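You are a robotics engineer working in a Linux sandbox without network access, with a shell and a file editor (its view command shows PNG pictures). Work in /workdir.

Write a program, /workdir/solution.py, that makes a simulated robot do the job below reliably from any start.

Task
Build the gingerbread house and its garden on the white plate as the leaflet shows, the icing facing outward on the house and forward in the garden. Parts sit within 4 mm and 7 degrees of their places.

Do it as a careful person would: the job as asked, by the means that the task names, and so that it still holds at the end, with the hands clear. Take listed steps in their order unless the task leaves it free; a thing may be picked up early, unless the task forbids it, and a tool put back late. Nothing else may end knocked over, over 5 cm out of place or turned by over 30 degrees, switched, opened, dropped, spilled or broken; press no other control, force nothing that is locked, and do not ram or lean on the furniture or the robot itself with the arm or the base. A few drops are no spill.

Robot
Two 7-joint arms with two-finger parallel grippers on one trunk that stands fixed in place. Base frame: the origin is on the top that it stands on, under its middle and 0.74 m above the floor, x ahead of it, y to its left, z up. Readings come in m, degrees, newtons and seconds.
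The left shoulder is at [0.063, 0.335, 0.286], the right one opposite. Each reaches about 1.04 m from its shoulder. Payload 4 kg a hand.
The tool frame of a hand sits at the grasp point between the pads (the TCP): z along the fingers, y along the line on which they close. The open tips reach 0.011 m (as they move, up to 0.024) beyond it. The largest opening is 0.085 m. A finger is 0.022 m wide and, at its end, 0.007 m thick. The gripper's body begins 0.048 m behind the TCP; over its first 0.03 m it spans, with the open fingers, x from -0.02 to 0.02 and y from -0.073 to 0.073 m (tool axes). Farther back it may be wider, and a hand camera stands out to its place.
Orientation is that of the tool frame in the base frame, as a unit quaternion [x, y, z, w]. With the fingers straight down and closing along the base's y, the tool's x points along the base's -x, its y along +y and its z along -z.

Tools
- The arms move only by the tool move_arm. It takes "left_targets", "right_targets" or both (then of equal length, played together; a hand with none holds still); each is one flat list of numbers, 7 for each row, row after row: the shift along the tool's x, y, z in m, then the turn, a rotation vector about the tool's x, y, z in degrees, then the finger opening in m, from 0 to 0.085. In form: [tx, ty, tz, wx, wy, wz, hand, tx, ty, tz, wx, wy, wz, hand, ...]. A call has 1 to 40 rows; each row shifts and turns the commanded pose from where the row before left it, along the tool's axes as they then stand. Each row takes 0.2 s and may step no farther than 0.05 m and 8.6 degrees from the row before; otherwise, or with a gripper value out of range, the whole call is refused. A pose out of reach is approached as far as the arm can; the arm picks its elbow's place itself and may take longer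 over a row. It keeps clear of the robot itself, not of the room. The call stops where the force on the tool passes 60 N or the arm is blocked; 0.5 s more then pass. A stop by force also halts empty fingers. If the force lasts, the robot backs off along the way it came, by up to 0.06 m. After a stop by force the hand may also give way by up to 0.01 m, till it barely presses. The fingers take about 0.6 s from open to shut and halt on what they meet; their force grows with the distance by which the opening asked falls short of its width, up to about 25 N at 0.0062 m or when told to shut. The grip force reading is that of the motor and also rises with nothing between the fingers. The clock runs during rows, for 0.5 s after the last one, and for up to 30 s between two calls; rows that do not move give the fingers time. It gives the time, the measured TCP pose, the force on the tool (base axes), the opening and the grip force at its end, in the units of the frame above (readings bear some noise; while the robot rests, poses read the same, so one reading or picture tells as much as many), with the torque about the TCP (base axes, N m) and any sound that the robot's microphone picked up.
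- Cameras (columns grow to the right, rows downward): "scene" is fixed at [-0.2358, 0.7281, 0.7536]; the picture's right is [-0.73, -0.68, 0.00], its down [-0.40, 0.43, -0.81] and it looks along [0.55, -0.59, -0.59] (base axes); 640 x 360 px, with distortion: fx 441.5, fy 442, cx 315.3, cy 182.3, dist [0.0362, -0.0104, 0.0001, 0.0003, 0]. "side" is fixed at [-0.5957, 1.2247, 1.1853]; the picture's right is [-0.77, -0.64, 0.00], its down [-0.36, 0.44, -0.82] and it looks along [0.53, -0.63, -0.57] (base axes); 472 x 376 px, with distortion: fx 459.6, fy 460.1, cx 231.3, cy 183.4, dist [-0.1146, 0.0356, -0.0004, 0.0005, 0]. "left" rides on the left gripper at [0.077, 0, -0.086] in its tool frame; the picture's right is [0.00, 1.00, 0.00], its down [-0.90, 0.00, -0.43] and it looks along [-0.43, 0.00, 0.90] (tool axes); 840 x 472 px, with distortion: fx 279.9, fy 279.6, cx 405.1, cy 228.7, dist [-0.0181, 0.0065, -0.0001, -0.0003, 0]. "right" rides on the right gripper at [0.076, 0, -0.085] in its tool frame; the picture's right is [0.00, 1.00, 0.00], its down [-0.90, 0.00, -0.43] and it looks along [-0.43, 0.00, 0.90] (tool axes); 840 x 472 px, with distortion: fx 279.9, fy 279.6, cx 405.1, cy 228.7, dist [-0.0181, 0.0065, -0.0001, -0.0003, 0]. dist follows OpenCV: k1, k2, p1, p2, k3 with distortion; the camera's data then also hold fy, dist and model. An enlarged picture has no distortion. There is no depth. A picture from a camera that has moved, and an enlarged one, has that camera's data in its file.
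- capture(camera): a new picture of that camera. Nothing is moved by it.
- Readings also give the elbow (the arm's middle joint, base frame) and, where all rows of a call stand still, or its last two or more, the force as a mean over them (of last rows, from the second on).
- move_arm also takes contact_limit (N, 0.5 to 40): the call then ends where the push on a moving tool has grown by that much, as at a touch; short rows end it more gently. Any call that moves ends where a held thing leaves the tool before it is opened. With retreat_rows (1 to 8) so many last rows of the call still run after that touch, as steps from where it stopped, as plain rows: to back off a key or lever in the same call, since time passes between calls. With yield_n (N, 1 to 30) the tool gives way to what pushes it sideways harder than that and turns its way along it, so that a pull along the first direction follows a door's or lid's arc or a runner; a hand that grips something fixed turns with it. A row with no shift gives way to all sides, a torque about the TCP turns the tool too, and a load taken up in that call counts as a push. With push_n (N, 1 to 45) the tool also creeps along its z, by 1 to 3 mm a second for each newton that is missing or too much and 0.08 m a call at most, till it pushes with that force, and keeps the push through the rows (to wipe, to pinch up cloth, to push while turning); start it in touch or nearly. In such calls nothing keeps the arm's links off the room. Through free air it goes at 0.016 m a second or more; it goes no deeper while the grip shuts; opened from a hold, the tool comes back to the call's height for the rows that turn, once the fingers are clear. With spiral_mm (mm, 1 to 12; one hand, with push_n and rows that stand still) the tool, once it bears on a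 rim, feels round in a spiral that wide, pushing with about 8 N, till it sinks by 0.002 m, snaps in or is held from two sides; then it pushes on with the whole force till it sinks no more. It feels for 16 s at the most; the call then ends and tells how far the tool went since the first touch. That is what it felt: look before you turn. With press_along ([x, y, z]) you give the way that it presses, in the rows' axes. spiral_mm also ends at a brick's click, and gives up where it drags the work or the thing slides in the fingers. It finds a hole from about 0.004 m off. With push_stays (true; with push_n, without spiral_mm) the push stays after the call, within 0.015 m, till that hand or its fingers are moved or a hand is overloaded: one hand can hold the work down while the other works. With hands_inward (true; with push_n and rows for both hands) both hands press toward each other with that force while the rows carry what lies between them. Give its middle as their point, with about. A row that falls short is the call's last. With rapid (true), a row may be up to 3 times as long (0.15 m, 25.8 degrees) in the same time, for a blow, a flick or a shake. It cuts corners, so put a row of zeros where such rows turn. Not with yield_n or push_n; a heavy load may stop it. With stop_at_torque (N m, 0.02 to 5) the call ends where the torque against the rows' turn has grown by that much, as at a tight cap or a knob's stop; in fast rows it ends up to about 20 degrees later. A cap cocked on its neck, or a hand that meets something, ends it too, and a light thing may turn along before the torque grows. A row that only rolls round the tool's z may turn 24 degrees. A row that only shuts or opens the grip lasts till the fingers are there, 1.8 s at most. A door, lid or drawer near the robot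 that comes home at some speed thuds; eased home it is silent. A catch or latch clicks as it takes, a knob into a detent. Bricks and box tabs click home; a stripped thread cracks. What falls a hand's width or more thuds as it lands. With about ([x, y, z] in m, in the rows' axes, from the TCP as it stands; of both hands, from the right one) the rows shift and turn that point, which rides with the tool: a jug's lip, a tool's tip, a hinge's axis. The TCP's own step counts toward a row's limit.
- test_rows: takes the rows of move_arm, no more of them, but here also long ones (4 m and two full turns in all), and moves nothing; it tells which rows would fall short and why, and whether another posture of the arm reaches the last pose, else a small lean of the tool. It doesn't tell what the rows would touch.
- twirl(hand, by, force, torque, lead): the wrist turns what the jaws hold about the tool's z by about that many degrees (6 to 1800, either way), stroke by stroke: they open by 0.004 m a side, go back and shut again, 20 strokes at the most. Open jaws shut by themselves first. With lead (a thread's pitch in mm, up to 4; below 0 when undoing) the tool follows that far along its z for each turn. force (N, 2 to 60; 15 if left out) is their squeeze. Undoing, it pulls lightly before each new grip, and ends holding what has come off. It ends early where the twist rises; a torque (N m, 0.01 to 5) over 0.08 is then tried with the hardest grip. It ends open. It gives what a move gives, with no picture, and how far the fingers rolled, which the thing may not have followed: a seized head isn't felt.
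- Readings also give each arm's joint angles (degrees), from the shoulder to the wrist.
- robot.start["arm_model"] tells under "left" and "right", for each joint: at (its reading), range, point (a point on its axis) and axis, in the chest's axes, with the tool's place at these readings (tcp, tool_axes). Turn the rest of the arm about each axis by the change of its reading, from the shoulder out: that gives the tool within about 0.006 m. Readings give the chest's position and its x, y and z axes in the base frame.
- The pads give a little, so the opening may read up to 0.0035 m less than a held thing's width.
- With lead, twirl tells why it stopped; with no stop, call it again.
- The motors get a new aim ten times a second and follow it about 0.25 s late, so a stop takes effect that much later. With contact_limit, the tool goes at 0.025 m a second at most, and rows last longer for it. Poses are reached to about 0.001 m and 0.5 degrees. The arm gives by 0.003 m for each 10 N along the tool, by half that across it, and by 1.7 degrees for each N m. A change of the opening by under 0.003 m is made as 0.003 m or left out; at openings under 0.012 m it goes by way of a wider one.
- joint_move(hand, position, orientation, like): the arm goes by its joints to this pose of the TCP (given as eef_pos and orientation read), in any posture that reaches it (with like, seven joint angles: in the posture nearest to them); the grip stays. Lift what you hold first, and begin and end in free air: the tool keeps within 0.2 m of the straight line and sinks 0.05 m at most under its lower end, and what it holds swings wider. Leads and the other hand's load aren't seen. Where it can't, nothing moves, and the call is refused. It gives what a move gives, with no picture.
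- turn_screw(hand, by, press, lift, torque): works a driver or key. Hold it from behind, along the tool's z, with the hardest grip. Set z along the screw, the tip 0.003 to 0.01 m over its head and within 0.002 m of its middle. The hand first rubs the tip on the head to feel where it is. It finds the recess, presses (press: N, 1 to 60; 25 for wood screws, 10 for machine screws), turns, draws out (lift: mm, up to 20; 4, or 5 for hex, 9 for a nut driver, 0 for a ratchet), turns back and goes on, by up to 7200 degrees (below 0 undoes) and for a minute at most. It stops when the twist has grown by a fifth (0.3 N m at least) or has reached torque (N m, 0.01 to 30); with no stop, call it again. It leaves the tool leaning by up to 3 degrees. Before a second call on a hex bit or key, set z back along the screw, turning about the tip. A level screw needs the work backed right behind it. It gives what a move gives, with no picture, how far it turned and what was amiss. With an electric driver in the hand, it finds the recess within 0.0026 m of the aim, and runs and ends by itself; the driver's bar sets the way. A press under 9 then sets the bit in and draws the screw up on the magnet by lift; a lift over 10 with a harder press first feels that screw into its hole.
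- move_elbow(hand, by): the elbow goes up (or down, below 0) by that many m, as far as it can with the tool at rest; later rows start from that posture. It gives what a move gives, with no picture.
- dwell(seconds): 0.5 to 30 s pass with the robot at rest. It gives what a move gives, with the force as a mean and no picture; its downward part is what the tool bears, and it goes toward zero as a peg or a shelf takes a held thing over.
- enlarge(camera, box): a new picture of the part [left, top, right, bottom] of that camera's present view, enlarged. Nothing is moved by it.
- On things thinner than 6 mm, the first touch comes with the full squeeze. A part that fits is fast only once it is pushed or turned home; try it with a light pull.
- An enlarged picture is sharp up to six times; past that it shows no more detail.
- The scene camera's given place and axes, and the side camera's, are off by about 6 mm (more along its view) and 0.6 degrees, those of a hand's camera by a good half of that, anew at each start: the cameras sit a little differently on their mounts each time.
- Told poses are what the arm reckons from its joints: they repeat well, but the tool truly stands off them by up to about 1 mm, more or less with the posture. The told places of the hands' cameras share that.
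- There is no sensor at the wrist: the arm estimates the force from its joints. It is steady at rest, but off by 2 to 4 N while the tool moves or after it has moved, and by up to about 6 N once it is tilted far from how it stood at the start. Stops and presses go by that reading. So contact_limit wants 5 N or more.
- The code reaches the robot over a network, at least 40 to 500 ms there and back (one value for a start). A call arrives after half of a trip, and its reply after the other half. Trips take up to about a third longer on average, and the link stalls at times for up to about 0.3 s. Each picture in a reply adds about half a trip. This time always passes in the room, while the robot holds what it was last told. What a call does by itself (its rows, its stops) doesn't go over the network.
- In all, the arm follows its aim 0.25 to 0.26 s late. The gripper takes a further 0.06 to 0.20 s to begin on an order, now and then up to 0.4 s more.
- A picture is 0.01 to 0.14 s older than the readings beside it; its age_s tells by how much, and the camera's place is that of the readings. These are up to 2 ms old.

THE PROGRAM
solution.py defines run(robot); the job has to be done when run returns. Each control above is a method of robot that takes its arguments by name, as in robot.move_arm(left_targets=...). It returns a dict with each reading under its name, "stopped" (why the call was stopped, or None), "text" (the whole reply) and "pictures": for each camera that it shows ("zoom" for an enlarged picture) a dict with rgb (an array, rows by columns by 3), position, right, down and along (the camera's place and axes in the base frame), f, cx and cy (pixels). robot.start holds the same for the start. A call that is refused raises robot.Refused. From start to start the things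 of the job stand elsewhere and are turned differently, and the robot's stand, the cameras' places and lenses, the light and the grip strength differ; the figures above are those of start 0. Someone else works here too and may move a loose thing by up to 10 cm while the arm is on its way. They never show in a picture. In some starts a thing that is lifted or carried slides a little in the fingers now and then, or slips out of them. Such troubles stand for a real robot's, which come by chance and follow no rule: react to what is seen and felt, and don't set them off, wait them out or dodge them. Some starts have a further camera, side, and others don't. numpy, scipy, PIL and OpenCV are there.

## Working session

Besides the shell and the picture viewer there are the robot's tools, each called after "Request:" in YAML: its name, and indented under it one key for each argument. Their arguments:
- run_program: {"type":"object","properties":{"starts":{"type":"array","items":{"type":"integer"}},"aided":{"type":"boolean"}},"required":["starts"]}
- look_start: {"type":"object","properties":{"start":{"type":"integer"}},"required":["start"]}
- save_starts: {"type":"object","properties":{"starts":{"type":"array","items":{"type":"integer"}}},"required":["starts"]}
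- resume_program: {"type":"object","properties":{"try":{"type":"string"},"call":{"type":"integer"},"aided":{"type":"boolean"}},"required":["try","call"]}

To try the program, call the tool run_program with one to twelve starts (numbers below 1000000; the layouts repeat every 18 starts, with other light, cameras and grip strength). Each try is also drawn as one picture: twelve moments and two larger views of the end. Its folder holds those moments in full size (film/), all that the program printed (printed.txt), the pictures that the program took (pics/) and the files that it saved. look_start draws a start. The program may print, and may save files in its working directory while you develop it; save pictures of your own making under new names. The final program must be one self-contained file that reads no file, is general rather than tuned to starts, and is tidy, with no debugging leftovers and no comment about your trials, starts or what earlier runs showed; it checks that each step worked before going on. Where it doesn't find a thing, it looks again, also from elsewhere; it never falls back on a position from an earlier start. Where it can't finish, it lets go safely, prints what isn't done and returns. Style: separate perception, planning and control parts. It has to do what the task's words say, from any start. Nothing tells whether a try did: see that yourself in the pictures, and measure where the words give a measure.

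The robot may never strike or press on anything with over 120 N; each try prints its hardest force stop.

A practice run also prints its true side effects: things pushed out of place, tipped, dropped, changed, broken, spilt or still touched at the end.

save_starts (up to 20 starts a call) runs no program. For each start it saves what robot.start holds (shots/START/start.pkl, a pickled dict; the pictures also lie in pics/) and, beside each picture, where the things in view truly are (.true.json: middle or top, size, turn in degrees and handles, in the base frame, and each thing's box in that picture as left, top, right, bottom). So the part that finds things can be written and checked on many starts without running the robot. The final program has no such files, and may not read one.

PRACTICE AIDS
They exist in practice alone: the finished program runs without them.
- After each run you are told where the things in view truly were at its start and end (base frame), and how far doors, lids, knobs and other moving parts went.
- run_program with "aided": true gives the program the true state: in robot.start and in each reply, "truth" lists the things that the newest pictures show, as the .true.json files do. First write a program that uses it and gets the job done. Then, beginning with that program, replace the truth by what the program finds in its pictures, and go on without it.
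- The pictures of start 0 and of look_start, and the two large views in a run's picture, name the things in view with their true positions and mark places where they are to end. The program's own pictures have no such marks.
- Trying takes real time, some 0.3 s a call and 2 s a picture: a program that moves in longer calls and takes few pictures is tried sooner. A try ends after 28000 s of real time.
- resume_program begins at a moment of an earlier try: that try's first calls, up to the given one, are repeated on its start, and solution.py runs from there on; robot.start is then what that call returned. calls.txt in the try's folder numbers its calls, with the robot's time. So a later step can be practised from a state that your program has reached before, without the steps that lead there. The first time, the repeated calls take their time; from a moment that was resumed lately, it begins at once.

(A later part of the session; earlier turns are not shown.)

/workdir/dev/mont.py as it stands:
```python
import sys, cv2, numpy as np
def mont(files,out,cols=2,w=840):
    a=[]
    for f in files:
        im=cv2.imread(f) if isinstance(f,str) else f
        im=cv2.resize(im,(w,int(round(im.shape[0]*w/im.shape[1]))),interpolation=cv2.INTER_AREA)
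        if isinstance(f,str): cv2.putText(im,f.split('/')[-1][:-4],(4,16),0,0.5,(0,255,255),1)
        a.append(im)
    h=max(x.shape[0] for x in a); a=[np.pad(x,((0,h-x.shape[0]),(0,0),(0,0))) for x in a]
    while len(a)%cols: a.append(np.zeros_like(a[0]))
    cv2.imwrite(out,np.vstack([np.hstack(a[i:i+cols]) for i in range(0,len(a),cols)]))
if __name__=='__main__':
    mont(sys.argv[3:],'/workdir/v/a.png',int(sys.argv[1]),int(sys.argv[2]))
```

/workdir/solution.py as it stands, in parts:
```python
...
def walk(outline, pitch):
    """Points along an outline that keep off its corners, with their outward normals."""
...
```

View /workdir/v/a.png

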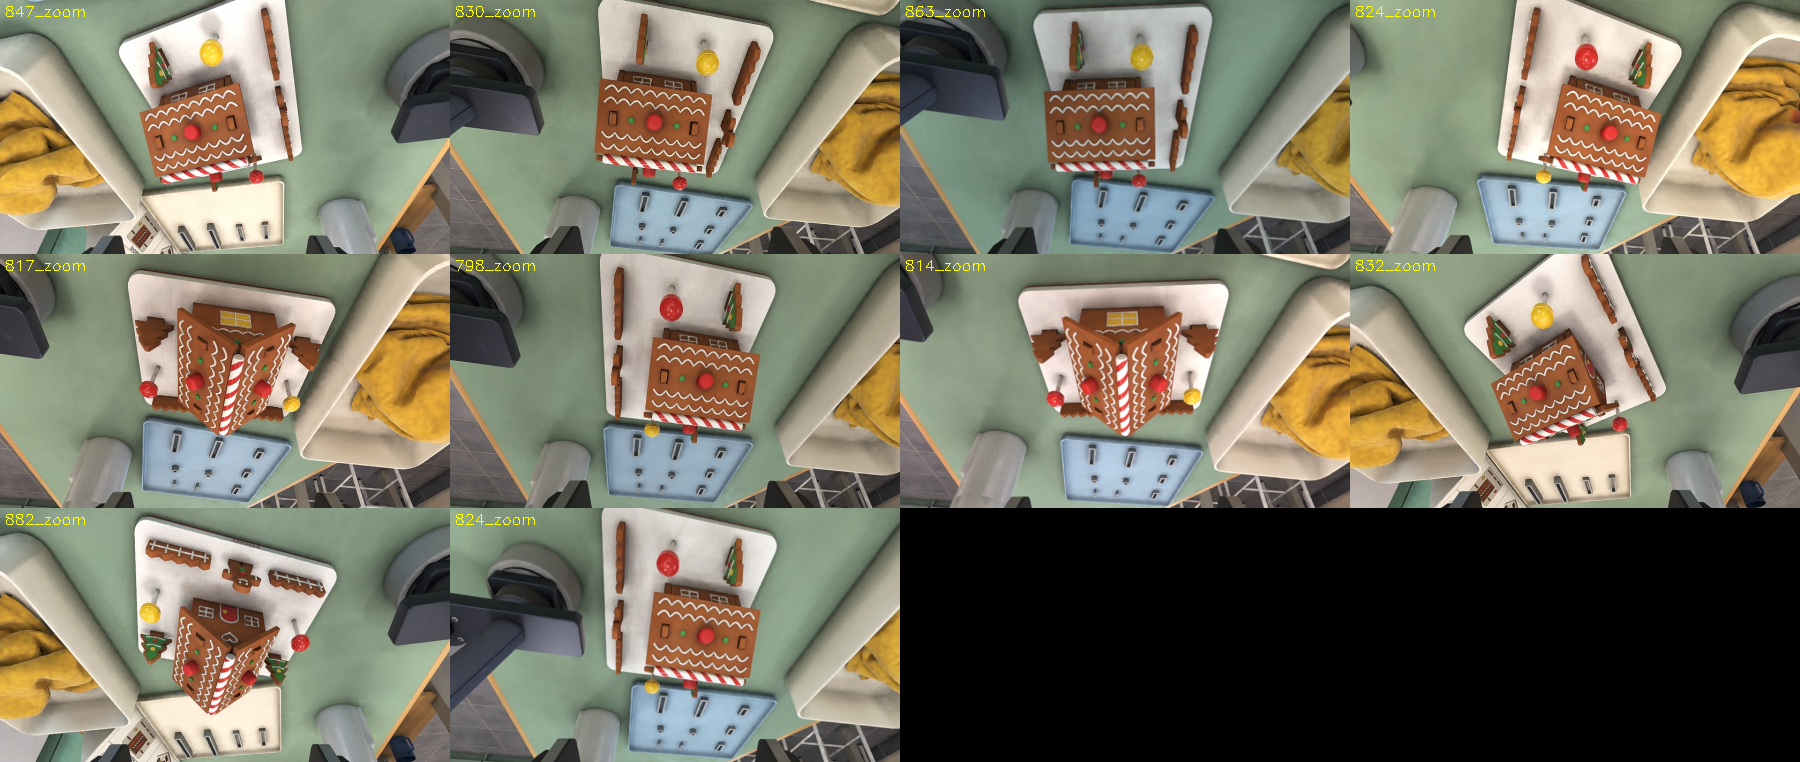

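```bash
cd /workdir; cmp solution.py runs/045_start171/solution.py && echo same; python3 - <<'EOF'
import ast,re,collections
s=open('solution.py').read(); t=ast.parse(s)
used=collections.Counter([n.id for n in ast.walk(t) if isinstance(n,ast.Name) and isinstance(n.ctx,ast.Load)]+[n.attr for n in ast.walk(t) if isinstance(n,ast.Attribute) and isinstance(n.ctx,ast.Load)])
defs=[n.name for n in ast.walk(t) if isinstance(n,(ast.FunctionDef,ast.ClassDef))]+[x.id for n in t.body if isinstance(n,ast.Assign) for tg in n.targets for x in ast.walk(tg) if isinstance(x,ast.Name)]
print('unused:',[d for d in defs if not used[d] and not d.startswith('__')])
print('prints:',re.findall(r'print\(.*',s))
print('comments:',[l.strip() for l in s.splitlines() if '#' in l and not re.match(r'\s*# (====|----)',l)])
EOF
```

```text
same
unused: ['run']
prints: ['print("Setback:", trouble)', 'print("Setback while winding up:", trouble)', 'print("Not done: " + ", ".join(job.undone()) if job.undone() else "The house and its garden are built.")']
comments: ['# Geometry', "# The kit: its shapes and the leaflet's plan", '# Perception', '# Planning', '# Control', '# The job']
```

Request:
run_program:
  starts: [181,182,183,184,185,186,187,188]

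```text
start 181: the program ran to its end; ended at 1315 s after 720 calls; force stops 0; side effects: none; picture: runs/046_start181/film.png
truly, at the start (base frame, m): building plate middle [0.283, -0.033, 0.008], turned -180.0 degrees; door gable middle [0.368, 0.334, 0.063], turned -90.0 degrees; window gable middle [0.443, 0.334, 0.063], turned -90.0 degrees; side wall biscuit middle [0.299, 0.334, 0.037], turned -90.0 degrees; side wall biscuit middle [0.234, 0.334, 0.037], turned -90.0 degrees; biscuit tree middle [0.423, -0.257, 0.043], turned -85.0 degrees; biscuit tree middle [0.43, -0.342, 0.043], turned -85.0 degrees; gingerbread man middle [0.437, -0.427, 0.04], turned -85.0 degrees; biscuit fence middle [0.245, -0.277, 0.026], turned -85.0 degrees; biscuit fence middle [0.33, -0.27, 0.026], turned -85.0 degrees; roof biscuit middle [0.411, 0.199, 0.016], turned -90.0 degrees; roof biscuit middle [0.267, 0.199, 0.016], turned -90.0 degrees; candy stick middle [0.305, -0.448, 0.021], turned -85.0 degrees; red lollipop middle [0.314, -0.408, 0.014], turned 141.0 degrees; yellow lollipop middle [0.263, -0.376, 0.042], turned -85.0 degrees; yellow t-shirt middle [0.589, -0.02, 0.04], its own corners (two of the hem, then the upper outer ends) [[0.508, -0.015, 0.007], [0.584, 0.003, 0.006], [0.605, -0.118, 0.006], [0.528, 0.053, 0.008]], the middle of its top edge [0.681, -0.073, 0.007], 17% lying open
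truly, at the end (base frame, m): building plate middle [0.283, -0.033, 0.008], turned -180.0 degrees; door gable middle [0.283, -0.013, 0.063], turned -180.0 degrees; window gable middle [0.283, -0.108, 0.063], turned 0.0 degrees; side wall biscuit middle [0.329, -0.061, 0.037], turned 90.0 degrees; side wall biscuit middle [0.236, -0.061, 0.037], turned -90.0 degrees; biscuit tree middle [0.379, -0.081, 0.043], turned -180.0 degrees; biscuit tree middle [0.187, -0.082, 0.043], turned -180.0 degrees; gingerbread man middle [0.282, 0.047, 0.04], turned 180.0 degrees; biscuit fence middle [0.21, 0.045, 0.026], turned -180.0 degrees; biscuit fence middle [0.355, 0.045, 0.026], turned 180.0 degrees; roof biscuit middle [0.321, -0.06, 0.099], turned -180.0 degrees; roof biscuit middle [0.245, -0.061, 0.099], turned 0.0 degrees; candy stick middle [0.283, -0.062, 0.126], turned 0.0 degrees; red lollipop middle [0.383, -0.011, 0.041], turned 104.0 degrees; yellow lollipop middle [0.184, -0.013, 0.042], turned 54.0 degrees; leaflet middle [0.59, 0.36, 0.133], turned -90.0 degrees
The house and its garden are built.

start 182: the program ran to its end; ended at 1262 s after 782 calls; force stops 0; side effects: none; picture: runs/046_start182/film.png
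truly, at the start (base frame, m): building plate middle [0.262, -0.007, 0.008], turned -86.0 degrees; door gable middle [0.368, 0.384, 0.063], turned -90.0 degrees; window gable middle [0.443, 0.384, 0.063], turned -90.0 degrees; side wall biscuit middle [0.299, 0.384, 0.037], turned -90.0 degrees; side wall biscuit middle [0.234, 0.384, 0.037], turned -90.0 degrees; biscuit tree middle [0.407, -0.244, 0.043], turned -98.0 degrees; biscuit tree middle [0.395, -0.329, 0.043], turned -98.0 degrees; gingerbread man middle [0.382, -0.413, 0.04], turned -98.0 degrees; biscuit fence middle [0.23, -0.223, 0.026], turned -98.0 degrees; biscuit fence middle [0.314, -0.236, 0.026], turned -98.0 degrees; roof biscuit middle [0.411, 0.249, 0.016], turned -90.0 degrees; roof biscuit middle [0.267, 0.249, 0.016], turned -90.0 degrees; candy stick middle [0.249, -0.403, 0.021], turned -98.0 degrees; red lollipop middle [0.258, -0.36, 0.014], turned 82.0 degrees; yellow lollipop middle [0.225, -0.324, 0.042], turned -98.0 degrees; yellow t-shirt middle [0.589, 0.03, 0.04], its own corners (two of the hem, then the upper outer ends) [[0.508, 0.035, 0.007], [0.584, 0.053, 0.006], [0.605, -0.068, 0.006], [0.528, 0.103, 0.008]], the middle of its top edge [0.681, -0.023, 0.007], 17% lying open
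truly, at the end (base frame, m): building plate middle [0.262, -0.007, 0.008], turned -86.0 degrees; door gable middle [0.242, -0.008, 0.063], turned -86.0 degrees; window gable middle [0.337, -0.002, 0.063], turned 94.0 degrees; side wall biscuit middle [0.293, -0.051, 0.037], turned 4.0 degrees; side wall biscuit middle [0.287, 0.041, 0.037], turned -176.0 degrees; biscuit tree middle [0.304, 0.092, 0.043], turned -86.0 degrees; biscuit tree middle [0.316, -0.099, 0.043], turned -86.0 degrees; gingerbread man middle [0.183, -0.012, 0.04], turned -86.0 degrees; biscuit fence middle [0.189, -0.085, 0.026], turned -87.0 degrees; biscuit fence middle [0.179, 0.061, 0.026], turned -87.0 degrees; roof biscuit middle [0.291, -0.043, 0.099], turned 94.0 degrees; roof biscuit middle [0.287, 0.033, 0.099], turned -86.0 degrees; candy stick middle [0.29, -0.005, 0.126], turned -86.0 degrees; red lollipop middle [0.234, 0.088, 0.042], turned -172.0 degrees; yellow lollipop middle [0.248, -0.106, 0.042], turned -121.0 degrees; leaflet middle [0.594, 0.413, 0.133], turned -91.0 degrees
The house and its garden are built.

start 183: the program ran to its end; ended at 1411 s after 817 calls; force stops 0; side effects: none; picture: runs/046_start183/film.png
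truly, at the start (base frame, m): building plate middle [0.268, 0.02, 0.008], turned 7.0 degrees; door gable middle [0.368, 0.384, 0.063], turned -90.0 degrees; window gable middle [0.443, 0.384, 0.063], turned -90.0 degrees; side wall biscuit middle [0.299, 0.384, 0.037], turned -90.0 degrees; side wall biscuit middle [0.234, 0.384, 0.037], turned -90.0 degrees; biscuit tree middle [0.405, -0.252, 0.043], turned -98.0 degrees; biscuit tree middle [0.393, -0.336, 0.043], turned -98.0 degrees; gingerbread man middle [0.382, -0.421, 0.04], turned -98.0 degrees; biscuit fence middle [0.227, -0.233, 0.026], turned -98.0 degrees; biscuit fence middle [0.312, -0.244, 0.026], turned -98.0 degrees; roof biscuit middle [0.411, 0.249, 0.016], turned -90.0 degrees; roof biscuit middle [0.267, 0.249, 0.016], turned -90.0 degrees; candy stick middle [0.248, -0.412, 0.021], turned -98.0 degrees; red lollipop middle [0.276, -0.369, 0.014], turned -17.0 degrees; yellow lollipop middle [0.224, -0.333, 0.042], turned -98.0 degrees; yellow t-shirt middle [0.589, 0.03, 0.04], its own corners (two of the hem, then the upper outer ends) [[0.508, 0.035, 0.007], [0.584, 0.053, 0.006], [0.605, -0.068, 0.006], [0.528, 0.103, 0.008]], the middle of its top edge [0.681, -0.023, 0.007], 17% lying open
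truly, at the end (base frame, m): building plate middle [0.268, 0.02, 0.008], turned 7.0 degrees; door gable middle [0.27, 0.001, 0.063], turned 7.0 degrees; window gable middle [0.26, 0.096, 0.063], turned -173.0 degrees; side wall biscuit middle [0.311, 0.054, 0.037], turned 97.0 degrees; side wall biscuit middle [0.219, 0.043, 0.037], turned -83.0 degrees; biscuit tree middle [0.167, 0.058, 0.043], turned 7.0 degrees; biscuit tree middle [0.358, 0.08, 0.043], turned 7.0 degrees; gingerbread man middle [0.278, -0.058, 0.04], turned 6.0 degrees; biscuit fence middle [0.205, -0.066, 0.026], turned 7.0 degrees; biscuit fence middle [0.35, -0.049, 0.026], turned 7.0 degrees; roof biscuit middle [0.303, 0.053, 0.099], turned -173.0 degrees; roof biscuit middle [0.227, 0.044, 0.099], turned -173.0 degrees; candy stick middle [0.265, 0.048, 0.126], turned 7.0 degrees; red lollipop middle [0.173, -0.011, 0.042], turned 109.0 degrees; yellow lollipop middle [0.368, 0.012, 0.042], turned -115.0 degrees; leaflet middle [0.601, 0.413, 0.133], turned -91.0 degrees
The house and its garden are built.

start 184: the program ran to its end; ended at 1537 s after 758 calls; force stops 0; side effects: none; picture: runs/046_start184/film.png
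truly, at the start (base frame, m): building plate middle [0.309, -0.017, 0.008], turned -87.0 degrees; door gable middle [0.368, 0.384, 0.063], turned -90.0 degrees; window gable middle [0.443, 0.384, 0.063], turned -90.0 degrees; side wall biscuit middle [0.299, 0.384, 0.037], turned -90.0 degrees; side wall biscuit middle [0.234, 0.384, 0.037], turned -90.0 degrees; biscuit tree middle [0.394, -0.231, 0.043], turned -91.0 degrees; biscuit tree middle [0.393, -0.316, 0.043], turned -91.0 degrees; gingerbread man middle [0.393, -0.401, 0.04], turned -91.0 degrees; biscuit fence middle [0.215, -0.234, 0.026], turned -91.0 degrees; biscuit fence middle [0.3, -0.235, 0.026], turned -91.0 degrees; roof biscuit middle [0.411, 0.249, 0.016], turned -90.0 degrees; roof biscuit middle [0.267, 0.249, 0.016], turned -90.0 degrees; candy stick middle [0.259, -0.409, 0.021], turned -91.0 degrees; red lollipop middle [0.331, -0.34, 0.014], turned -19.0 degrees; yellow lollipop middle [0.224, -0.334, 0.042], turned -91.0 degrees; yellow t-shirt middle [0.589, 0.03, 0.04], its own corners (two of the hem, then the upper outer ends) [[0.508, 0.035, 0.007], [0.584, 0.053, 0.006], [0.605, -0.068, 0.006], [0.528, 0.103, 0.008]], the middle of its top edge [0.681, -0.023, 0.007], 17% lying open
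truly, at the end (base frame, m): building plate middle [0.309, -0.017, 0.008], turned -87.0 degrees; door gable middle [0.289, -0.018, 0.063], turned -87.0 degrees; window gable middle [0.385, -0.014, 0.063], turned 93.0 degrees; side wall biscuit middle [0.339, -0.063, 0.037], turned 3.0 degrees; side wall biscuit middle [0.335, 0.03, 0.037], turned -177.0 degrees; biscuit tree middle [0.353, 0.081, 0.043], turned -87.0 degrees; biscuit tree middle [0.362, -0.111, 0.043], turned -88.0 degrees; gingerbread man middle [0.23, -0.022, 0.04], turned -87.0 degrees; biscuit fence middle [0.235, -0.094, 0.026], turned -87.0 degrees; biscuit fence middle [0.228, 0.052, 0.026], turned -87.0 degrees; roof biscuit middle [0.336, 0.022, 0.099], turned -87.0 degrees; roof biscuit middle [0.339, -0.054, 0.099], turned 93.0 degrees; candy stick middle [0.338, -0.016, 0.126], turned -87.0 degrees; red lollipop middle [0.284, 0.083, 0.042], turned -174.0 degrees; yellow lollipop middle [0.292, -0.118, 0.042], turned -179.0 degrees; leaflet middle [0.59, 0.41, 0.133], turned -90.0 degrees
The house and its garden are built.

start 185: the program ran to its end; ended at 1362 s after 809 calls; force stops 0; side effects: none; picture: runs/046_start185/film.png
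truly, at the start (base frame, m): building plate middle [0.317, 0.014, 0.008], turned -91.0 degrees; door gable middle [0.368, 0.384, 0.063], turned -90.0 degrees; window gable middle [0.443, 0.384, 0.063], turned -90.0 degrees; side wall biscuit middle [0.299, 0.384, 0.037], turned -90.0 degrees; side wall biscuit middle [0.234, 0.384, 0.037], turned -90.0 degrees; biscuit tree middle [0.419, -0.261, 0.043], turned -103.0 degrees; biscuit tree middle [0.4, -0.343, 0.043], turned -103.0 degrees; gingerbread man middle [0.382, -0.426, 0.04], turned -103.0 degrees; biscuit fence middle [0.243, -0.226, 0.026], turned -103.0 degrees; biscuit fence middle [0.326, -0.245, 0.026], turned -103.0 degrees; roof biscuit middle [0.411, 0.249, 0.016], turned -90.0 degrees; roof biscuit middle [0.267, 0.249, 0.016], turned -90.0 degrees; candy stick middle [0.249, -0.407, 0.021], turned -103.0 degrees; red lollipop middle [0.287, -0.263, 0.014], turned 24.0 degrees; yellow lollipop middle [0.231, -0.326, 0.042], turned -103.0 degrees; yellow t-shirt middle [0.589, 0.03, 0.04], its own corners (two of the hem, then the upper outer ends) [[0.508, 0.035, 0.007], [0.584, 0.053, 0.006], [0.605, -0.068, 0.006], [0.528, 0.103, 0.008]], the middle of its top edge [0.681, -0.023, 0.007], 17% lying open
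truly, at the end (base frame, m): building plate middle [0.317, 0.014, 0.008], turned -91.0 degrees; door gable middle [0.297, 0.014, 0.063], turned -91.0 degrees; window gable middle [0.393, 0.013, 0.063], turned 89.0 degrees; side wall biscuit middle [0.345, -0.034, 0.037], turned -1.0 degrees; side wall biscuit middle [0.346, 0.06, 0.037], turned 180.0 degrees; biscuit tree middle [0.364, -0.083, 0.043], turned -91.0 degrees; biscuit tree middle [0.367, 0.109, 0.043], turned -91.0 degrees; gingerbread man middle [0.237, 0.014, 0.04], turned -91.0 degrees; biscuit fence middle [0.238, -0.058, 0.026], turned -90.0 degrees; biscuit fence middle [0.24, 0.087, 0.026], turned -91.0 degrees; roof biscuit middle [0.344, -0.025, 0.099], turned 89.0 degrees; roof biscuit middle [0.346, 0.052, 0.099], turned -91.0 degrees; candy stick middle [0.344, 0.014, 0.126], turned -91.0 degrees; red lollipop middle [0.301, 0.111, 0.042], turned 18.0 degrees; yellow lollipop middle [0.295, -0.084, 0.042], turned -71.0 degrees; leaflet middle [0.59, 0.41, 0.133], turned -90.0 degrees
The house and its garden are built.

start 186: the program ran to its end; ended at 1352 s after 811 calls; force stops 0; side effects: none; picture: runs/046_start186/film.png
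truly, at the start (base frame, m): building plate middle [0.299, -0.039, 0.008], turned -2.0 degrees; door gable middle [0.368, 0.334, 0.063], turned -90.0 degrees; window gable middle [0.443, 0.334, 0.063], turned -90.0 degrees; side wall biscuit middle [0.299, 0.334, 0.037], turned -90.0 degrees; side wall biscuit middle [0.234, 0.334, 0.037], turned -90.0 degrees; biscuit tree middle [0.391, -0.259, 0.043], turned -89.0 degrees; biscuit tree middle [0.392, -0.344, 0.043], turned -89.0 degrees; gingerbread man middle [0.393, -0.429, 0.04], turned -89.0 degrees; biscuit fence middle [0.213, -0.266, 0.026], turned -89.0 degrees; biscuit fence middle [0.298, -0.265, 0.026], turned -89.0 degrees; roof biscuit middle [0.411, 0.199, 0.016], turned -90.0 degrees; roof biscuit middle [0.267, 0.199, 0.016], turned -90.0 degrees; candy stick middle [0.26, -0.44, 0.021], turned -89.0 degrees; red lollipop middle [0.265, -0.4, 0.014], turned 99.0 degrees; yellow lollipop middle [0.224, -0.366, 0.042], turned -89.0 degrees; yellow t-shirt middle [0.589, -0.02, 0.04], its own corners (two of the hem, then the upper outer ends) [[0.508, -0.015, 0.007], [0.584, 0.003, 0.006], [0.605, -0.118, 0.006], [0.528, 0.053, 0.008]], the middle of its top edge [0.681, -0.073, 0.007], 17% lying open
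truly, at the end (base frame, m): building plate middle [0.299, -0.039, 0.008], turned -2.0 degrees; door gable middle [0.299, -0.059, 0.063], turned -2.0 degrees; window gable middle [0.301, 0.037, 0.063], turned 178.0 degrees; side wall biscuit middle [0.347, -0.013, 0.037], turned 88.0 degrees; side wall biscuit middle [0.254, -0.009, 0.037], turned -92.0 degrees; biscuit tree middle [0.205, 0.013, 0.043], turned -2.0 degrees; biscuit tree middle [0.397, 0.006, 0.043], turned -2.0 degrees; gingerbread man middle [0.296, -0.118, 0.04], turned -2.0 degrees; biscuit fence middle [0.224, -0.115, 0.026], turned -2.0 degrees; biscuit fence middle [0.37, -0.12, 0.026], turned -2.0 degrees; roof biscuit middle [0.262, -0.01, 0.099], turned -2.0 degrees; roof biscuit middle [0.338, -0.012, 0.099], turned -2.0 degrees; candy stick middle [0.3, -0.011, 0.126], turned -2.0 degrees; red lollipop middle [0.201, -0.056, 0.042], turned 129.0 degrees; yellow lollipop middle [0.396, -0.063, 0.042], turned -127.0 degrees; leaflet middle [0.59, 0.36, 0.133], turned -90.0 degrees
The house and its garden are built.

start 187: the program ran to its end; ended at 1606 s after 849 calls; force stops 0; side effects: none; picture: runs/046_start187/film.png
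truly, at the start (base frame, m): building plate middle [0.264, -0.049, 0.008], turned -91.0 degrees; door gable middle [0.318, 0.334, 0.063], turned -90.0 degrees; window gable middle [0.393, 0.334, 0.063], turned -90.0 degrees; side wall biscuit middle [0.249, 0.334, 0.037], turned -90.0 degrees; side wall biscuit middle [0.184, 0.334, 0.037], turned -90.0 degrees; biscuit tree middle [0.38, -0.26, 0.043], turned -92.0 degrees; biscuit tree middle [0.377, -0.345, 0.043], turned -92.0 degrees; gingerbread man middle [0.375, -0.43, 0.04], turned -92.0 degrees; biscuit fence middle [0.201, -0.26, 0.026], turned -92.0 degrees; biscuit fence middle [0.286, -0.262, 0.026], turned -92.0 degrees; roof biscuit middle [0.361, 0.199, 0.016], turned -90.0 degrees; roof biscuit middle [0.217, 0.199, 0.016], turned -90.0 degrees; candy stick middle [0.241, -0.436, 0.021], turned -92.0 degrees; red lollipop middle [0.34, -0.295, 0.014], turned 62.0 degrees; yellow lollipop middle [0.208, -0.36, 0.042], turned -92.0 degrees; yellow t-shirt middle [0.539, -0.02, 0.04], its own corners (two of the hem, then the upper outer ends) [[0.458, -0.015, 0.007], [0.534, 0.003, 0.006], [0.555, -0.118, 0.006], [0.478, 0.053, 0.008]], the middle of its top edge [0.631, -0.073, 0.007], 17% lying open
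truly, at the end (base frame, m): building plate middle [0.264, -0.049, 0.008], turned -91.0 degrees; door gable middle [0.244, -0.048, 0.063], turned -91.0 degrees; window gable middle [0.34, -0.05, 0.063], turned 89.0 degrees; side wall biscuit middle [0.291, -0.096, 0.037], turned -1.0 degrees; side wall biscuit middle [0.293, -0.003, 0.037], turned 179.0 degrees; biscuit tree middle [0.31, -0.146, 0.043], turned -91.0 degrees; biscuit tree middle [0.315, 0.046, 0.043], turned -91.0 degrees; gingerbread man middle [0.184, -0.047, 0.04], turned -91.0 degrees; biscuit fence middle [0.187, 0.025, 0.026], turned -91.0 degrees; biscuit fence middle [0.185, -0.12, 0.026], turned -91.0 degrees; roof biscuit middle [0.293, -0.011, 0.099], turned -91.0 degrees; roof biscuit middle [0.291, -0.087, 0.099], turned 89.0 degrees; candy stick middle [0.291, -0.049, 0.126], turned -91.0 degrees; red lollipop middle [0.246, 0.05, 0.042], turned -133.0 degrees; yellow lollipop middle [0.239, -0.145, 0.042], turned 134.0 degrees; leaflet middle [0.54, 0.36, 0.133], turned -90.0 degrees
Setback: the roof is not where it was
The house and its garden are built.

start 188: the program ran to its end; ended at 1160 s after 724 calls; force stops 0; side effects: none; picture: runs/046_start188/film.png
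truly, at the start (base frame, m): building plate middle [0.228, -0.002, 0.008], turned 103.0 degrees; door gable middle [0.368, 0.384, 0.063], turned -90.0 degrees; window gable middle [0.443, 0.384, 0.063], turned -90.0 degrees; side wall biscuit middle [0.299, 0.384, 0.037], turned -90.0 degrees; side wall biscuit middle [0.234, 0.384, 0.037], turned -90.0 degrees; biscuit tree middle [0.385, -0.233, 0.043], turned -88.0 degrees; biscuit tree middle [0.388, -0.318, 0.043], turned -88.0 degrees; gingerbread man middle [0.391, -0.403, 0.04], turned -88.0 degrees; biscuit fence middle [0.206, -0.245, 0.026], turned -88.0 degrees; biscuit fence middle [0.291, -0.242, 0.026], turned -88.0 degrees; roof biscuit middle [0.411, 0.249, 0.016], turned -90.0 degrees; roof biscuit middle [0.267, 0.249, 0.016], turned -90.0 degrees; candy stick middle [0.258, -0.418, 0.021], turned -88.0 degrees; red lollipop middle [0.318, -0.336, 0.014], turned 180.0 degrees; yellow lollipop middle [0.22, -0.345, 0.042], turned -88.0 degrees; yellow t-shirt middle [0.589, 0.03, 0.04], its own corners (two of the hem, then the upper outer ends) [[0.508, 0.035, 0.007], [0.584, 0.053, 0.006], [0.605, -0.068, 0.006], [0.528, 0.103, 0.008]], the middle of its top edge [0.681, -0.023, 0.007], 17% lying open
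truly, at the end (base frame, m): building plate middle [0.228, -0.002, 0.008], turned 103.0 degrees; door gable middle [0.247, 0.002, 0.063], turned 103.0 degrees; window gable middle [0.154, -0.019, 0.063], turned -77.0 degrees; side wall biscuit middle [0.19, 0.036, 0.037], turned -167.0 degrees; side wall biscuit middle [0.211, -0.054, 0.037], turned 13.0 degrees; biscuit tree middle [0.202, -0.106, 0.043], turned 103.0 degrees; biscuit tree middle [0.159, 0.08, 0.043], turned 103.0 degrees; gingerbread man middle [0.305, 0.015, 0.04], turned 103.0 degrees; biscuit fence middle [0.288, 0.086, 0.026], turned 103.0 degrees; biscuit fence middle [0.32, -0.056, 0.026], turned 103.0 degrees; roof biscuit middle [0.21, -0.046, 0.099], turned 103.0 degrees; roof biscuit middle [0.192, 0.028, 0.099], turned -77.0 degrees; candy stick middle [0.201, -0.008, 0.126], turned -77.0 degrees; red lollipop middle [0.268, -0.091, 0.042], turned -50.0 degrees; yellow lollipop middle [0.226, 0.098, 0.042], turned -101.0 degrees; leaflet middle [0.59, 0.41, 0.133], turned -90.0 degrees
The house and its garden are built.
```

```bash
cd /workdir; cmp solution.py runs/046_start188/solution.py && cmp solution.py runs/045_start171/solution.py && echo "solution.py is the file that ran"; python3 - <<'EOF'
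import re
s=open('dev/endcheck.py').read()
new='''D={181:"283 -33 8 -180;283 -13 63 -180;283 -108 63 0;329 -61 37 90;236 -61 37 -90;379 -81 43 -180;187 -82 43 -180;282 47 40 180;210 45 26 -180;355 45 26 180;321 -60 99 -180;245 -61 99 0;283 -62 126 0;383 -11 41 0;184 -13 42 0",
182:"262 -7 8 -86;242 -8 63 -86;337 -2 63 94;293 -51 37 4;287 41 37 -176;304 92 43 -86;316 -99 43 -86;183 -12 40 -86;189 -85 26 -87;179 61 26 -87;291 -43 99 94;287 33 99 -86;290 -5 126 -86;234 88 42 0;248 -106 42 0",
183:"268 20 8 7;270 1 63 7;260 96 63 -173;311 54 37 97;219 43 37 -83;167 58 43 7;358 80 43 7;278 -58 40 6;205 -66 26 7;350 -49 26 7;303 53 99 -173;227 44 99 -173;265 48 126 7;173 -11 42 0;368 12 42 0",
184:"309 -17 8 -87;289 -18 63 -87;385 -14 63 93;339 -63 37 3;335 30 37 -177;353 81 43 -87;362 -111 43 -88;230 -22 40 -87;235 -94 26 -87;228 52 26 -87;336 22 99 -87;339 -54 99 93;338 -16 126 -87;284 83 42 0;292 -118 42 0",
185:"317 14 8 -91;297 14 63 -91;393 13 63 89;345 -34 37 -1;346 60 37 180;364 -83 43 -91;367 109 43 -91;237 14 40 -91;238 -58 26 -90;240 87 26 -91;344 -25 99 89;346 52 99 -91;344 14 126 -91;301 111 42 0;295 -84 42 0",
186:"299 -39 8 -2;299 -59 63 -2;301 37 63 178;347 -13 37 88;254 -9 37 -92;205 13 43 -2;397 6 43 -2;296 -118 40 -2;224 -115 26 -2;370 -120 26 -2;262 -10 99 -2;338 -12 99 -2;300 -11 126 -2;201 -56 42 0;396 -63 42 0",
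187:"264 -49 8 -91;244 -48 63 -91;340 -50 63 89;291 -96 37 -1;293 -3 37 179;310 -146 43 -91;315 46 43 -91;184 -47 40 -91;187 25 26 -91;185 -120 26 -91;293 -11 99 -91;291 -87 99 89;291 -49 126 -91;246 50 42 0;239 -145 42 0",
188:"228 -2 8 103;247 2 63 103;154 -19 63 -77;190 36 37 -167;211 -54 37 13;202 -106 43 103;159 80 43 103;305 15 40 103;288 86 26 103;320 -56 26 103;210 -46 99 103;192 28 99 -77;201 -8 126 -77;268 -91 42 0;226 98 42 0"}
shapes='''
exec(re.sub(r'D=\{171.*?\nshapes=',lambda m:new,s,flags=re.S))
EOF
cat runs/04[56]_*/printed.txt | sort | uniq -c; python3 dev/mont.py 4 450 $(for s in 181 182 183 184 185 186 187 188; do ls runs/046_start$s/pics/*_zoom.png | sort -t/ -k4 -n | tail -4 | head -1; done)
```

```text
solution.py is the file that ran
door gable       worst 1.6 mm 0 deg
window gable     worst 2.3 mm 0 deg
side wall        worst 1.3 mm 1 deg
tree             worst 2.6 mm 1 deg
gingerbread man  worst 2.4 mm 1 deg
fence            worst 1.4 mm 1 deg
roof             worst 1.6 mm 0 deg
candy stick      worst 1.1 mm 0 deg
red lollipop     worst 3.2 mm 0 deg
yellow lollipop  worst 3.7 mm 0 deg
      3 Setback: the roof is not where it was
     18 The house and its garden are built.
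```

View /workdir/v/a.png

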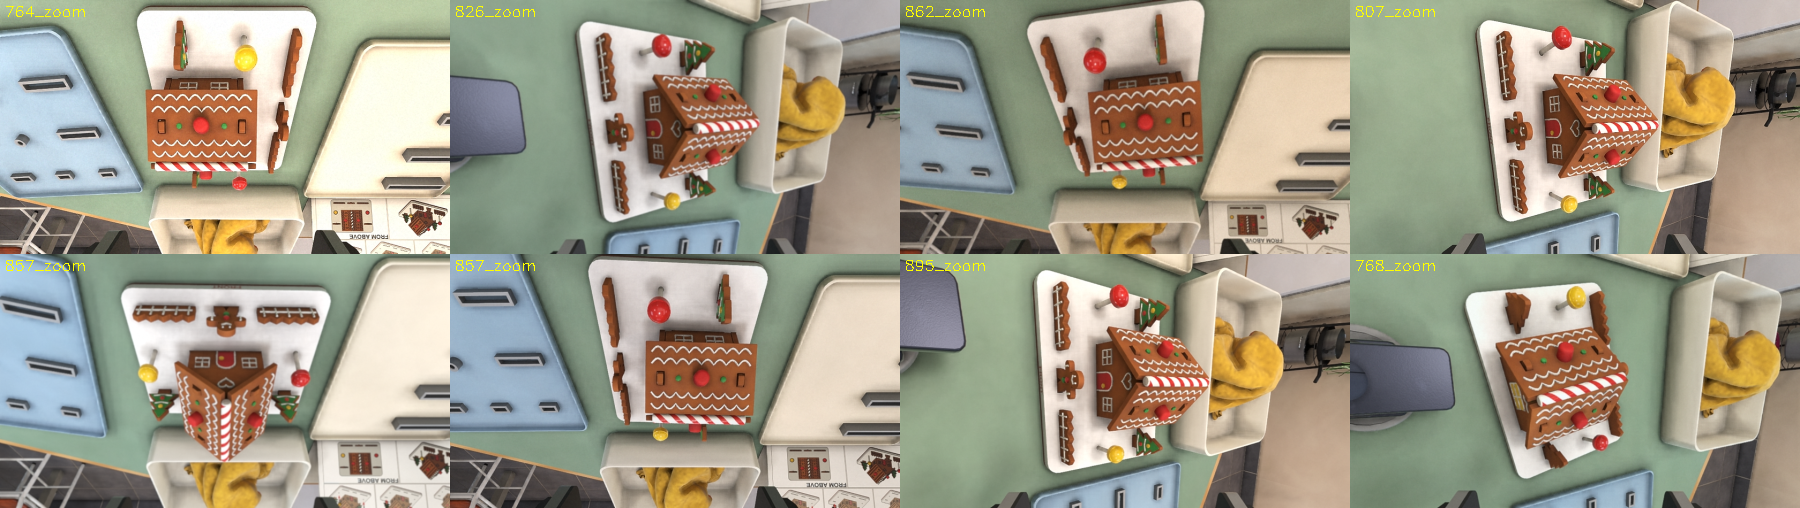

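```bash
cd /workdir && wc -l solution.py && md5sum solution.py && python3 -c "import ast;ast.parse(open('solution.py').read());print('parses')" && ls -l --time-style=full-iso solution.py && grep -nE "open\(|pickle|truth|imwrite|\.save\(|np\.load" solution.py; ls -dt */ | head -12; find . -name solution.py -not -path ./solution.py -newermt '-6 hours' 2>/dev/null | xargs -r md5sum | tail -8
```

```text
2152 solution.py
574bf28c69481ae4a1b21652ff30f282  solution.py
parses
-rw-r--r-- 1 agent agent 103557 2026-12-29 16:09:59.712650529 +0000 solution.py
runs/
dev/
src_045/
v/
src_040/
src_037/
src_036/
src_034/
src_033/
src_027/
src_024/
src_025/
574bf28c69481ae4a1b21652ff30f282  ./runs/046_start184/solution.py
574bf28c69481ae4a1b21652ff30f282  ./runs/045_start176/solution.py
574bf28c69481ae4a1b21652ff30f282  ./runs/045_start180/solution.py
5b4be7d77c3bfa1a881c605876849374  ./runs/040_start165/solution.py
452e8ff7ff9674ff173974edbe942833  ./runs/041_start161/solution.py
5b4be7d77c3bfa1a881c605876849374  ./runs/040_start162/solution.py
574bf28c69481ae4a1b21652ff30f282  ./runs/046_start188/solution.py
5b4be7d77c3bfa1a881c605876849374  ./runs/040_start170/solution.py
```

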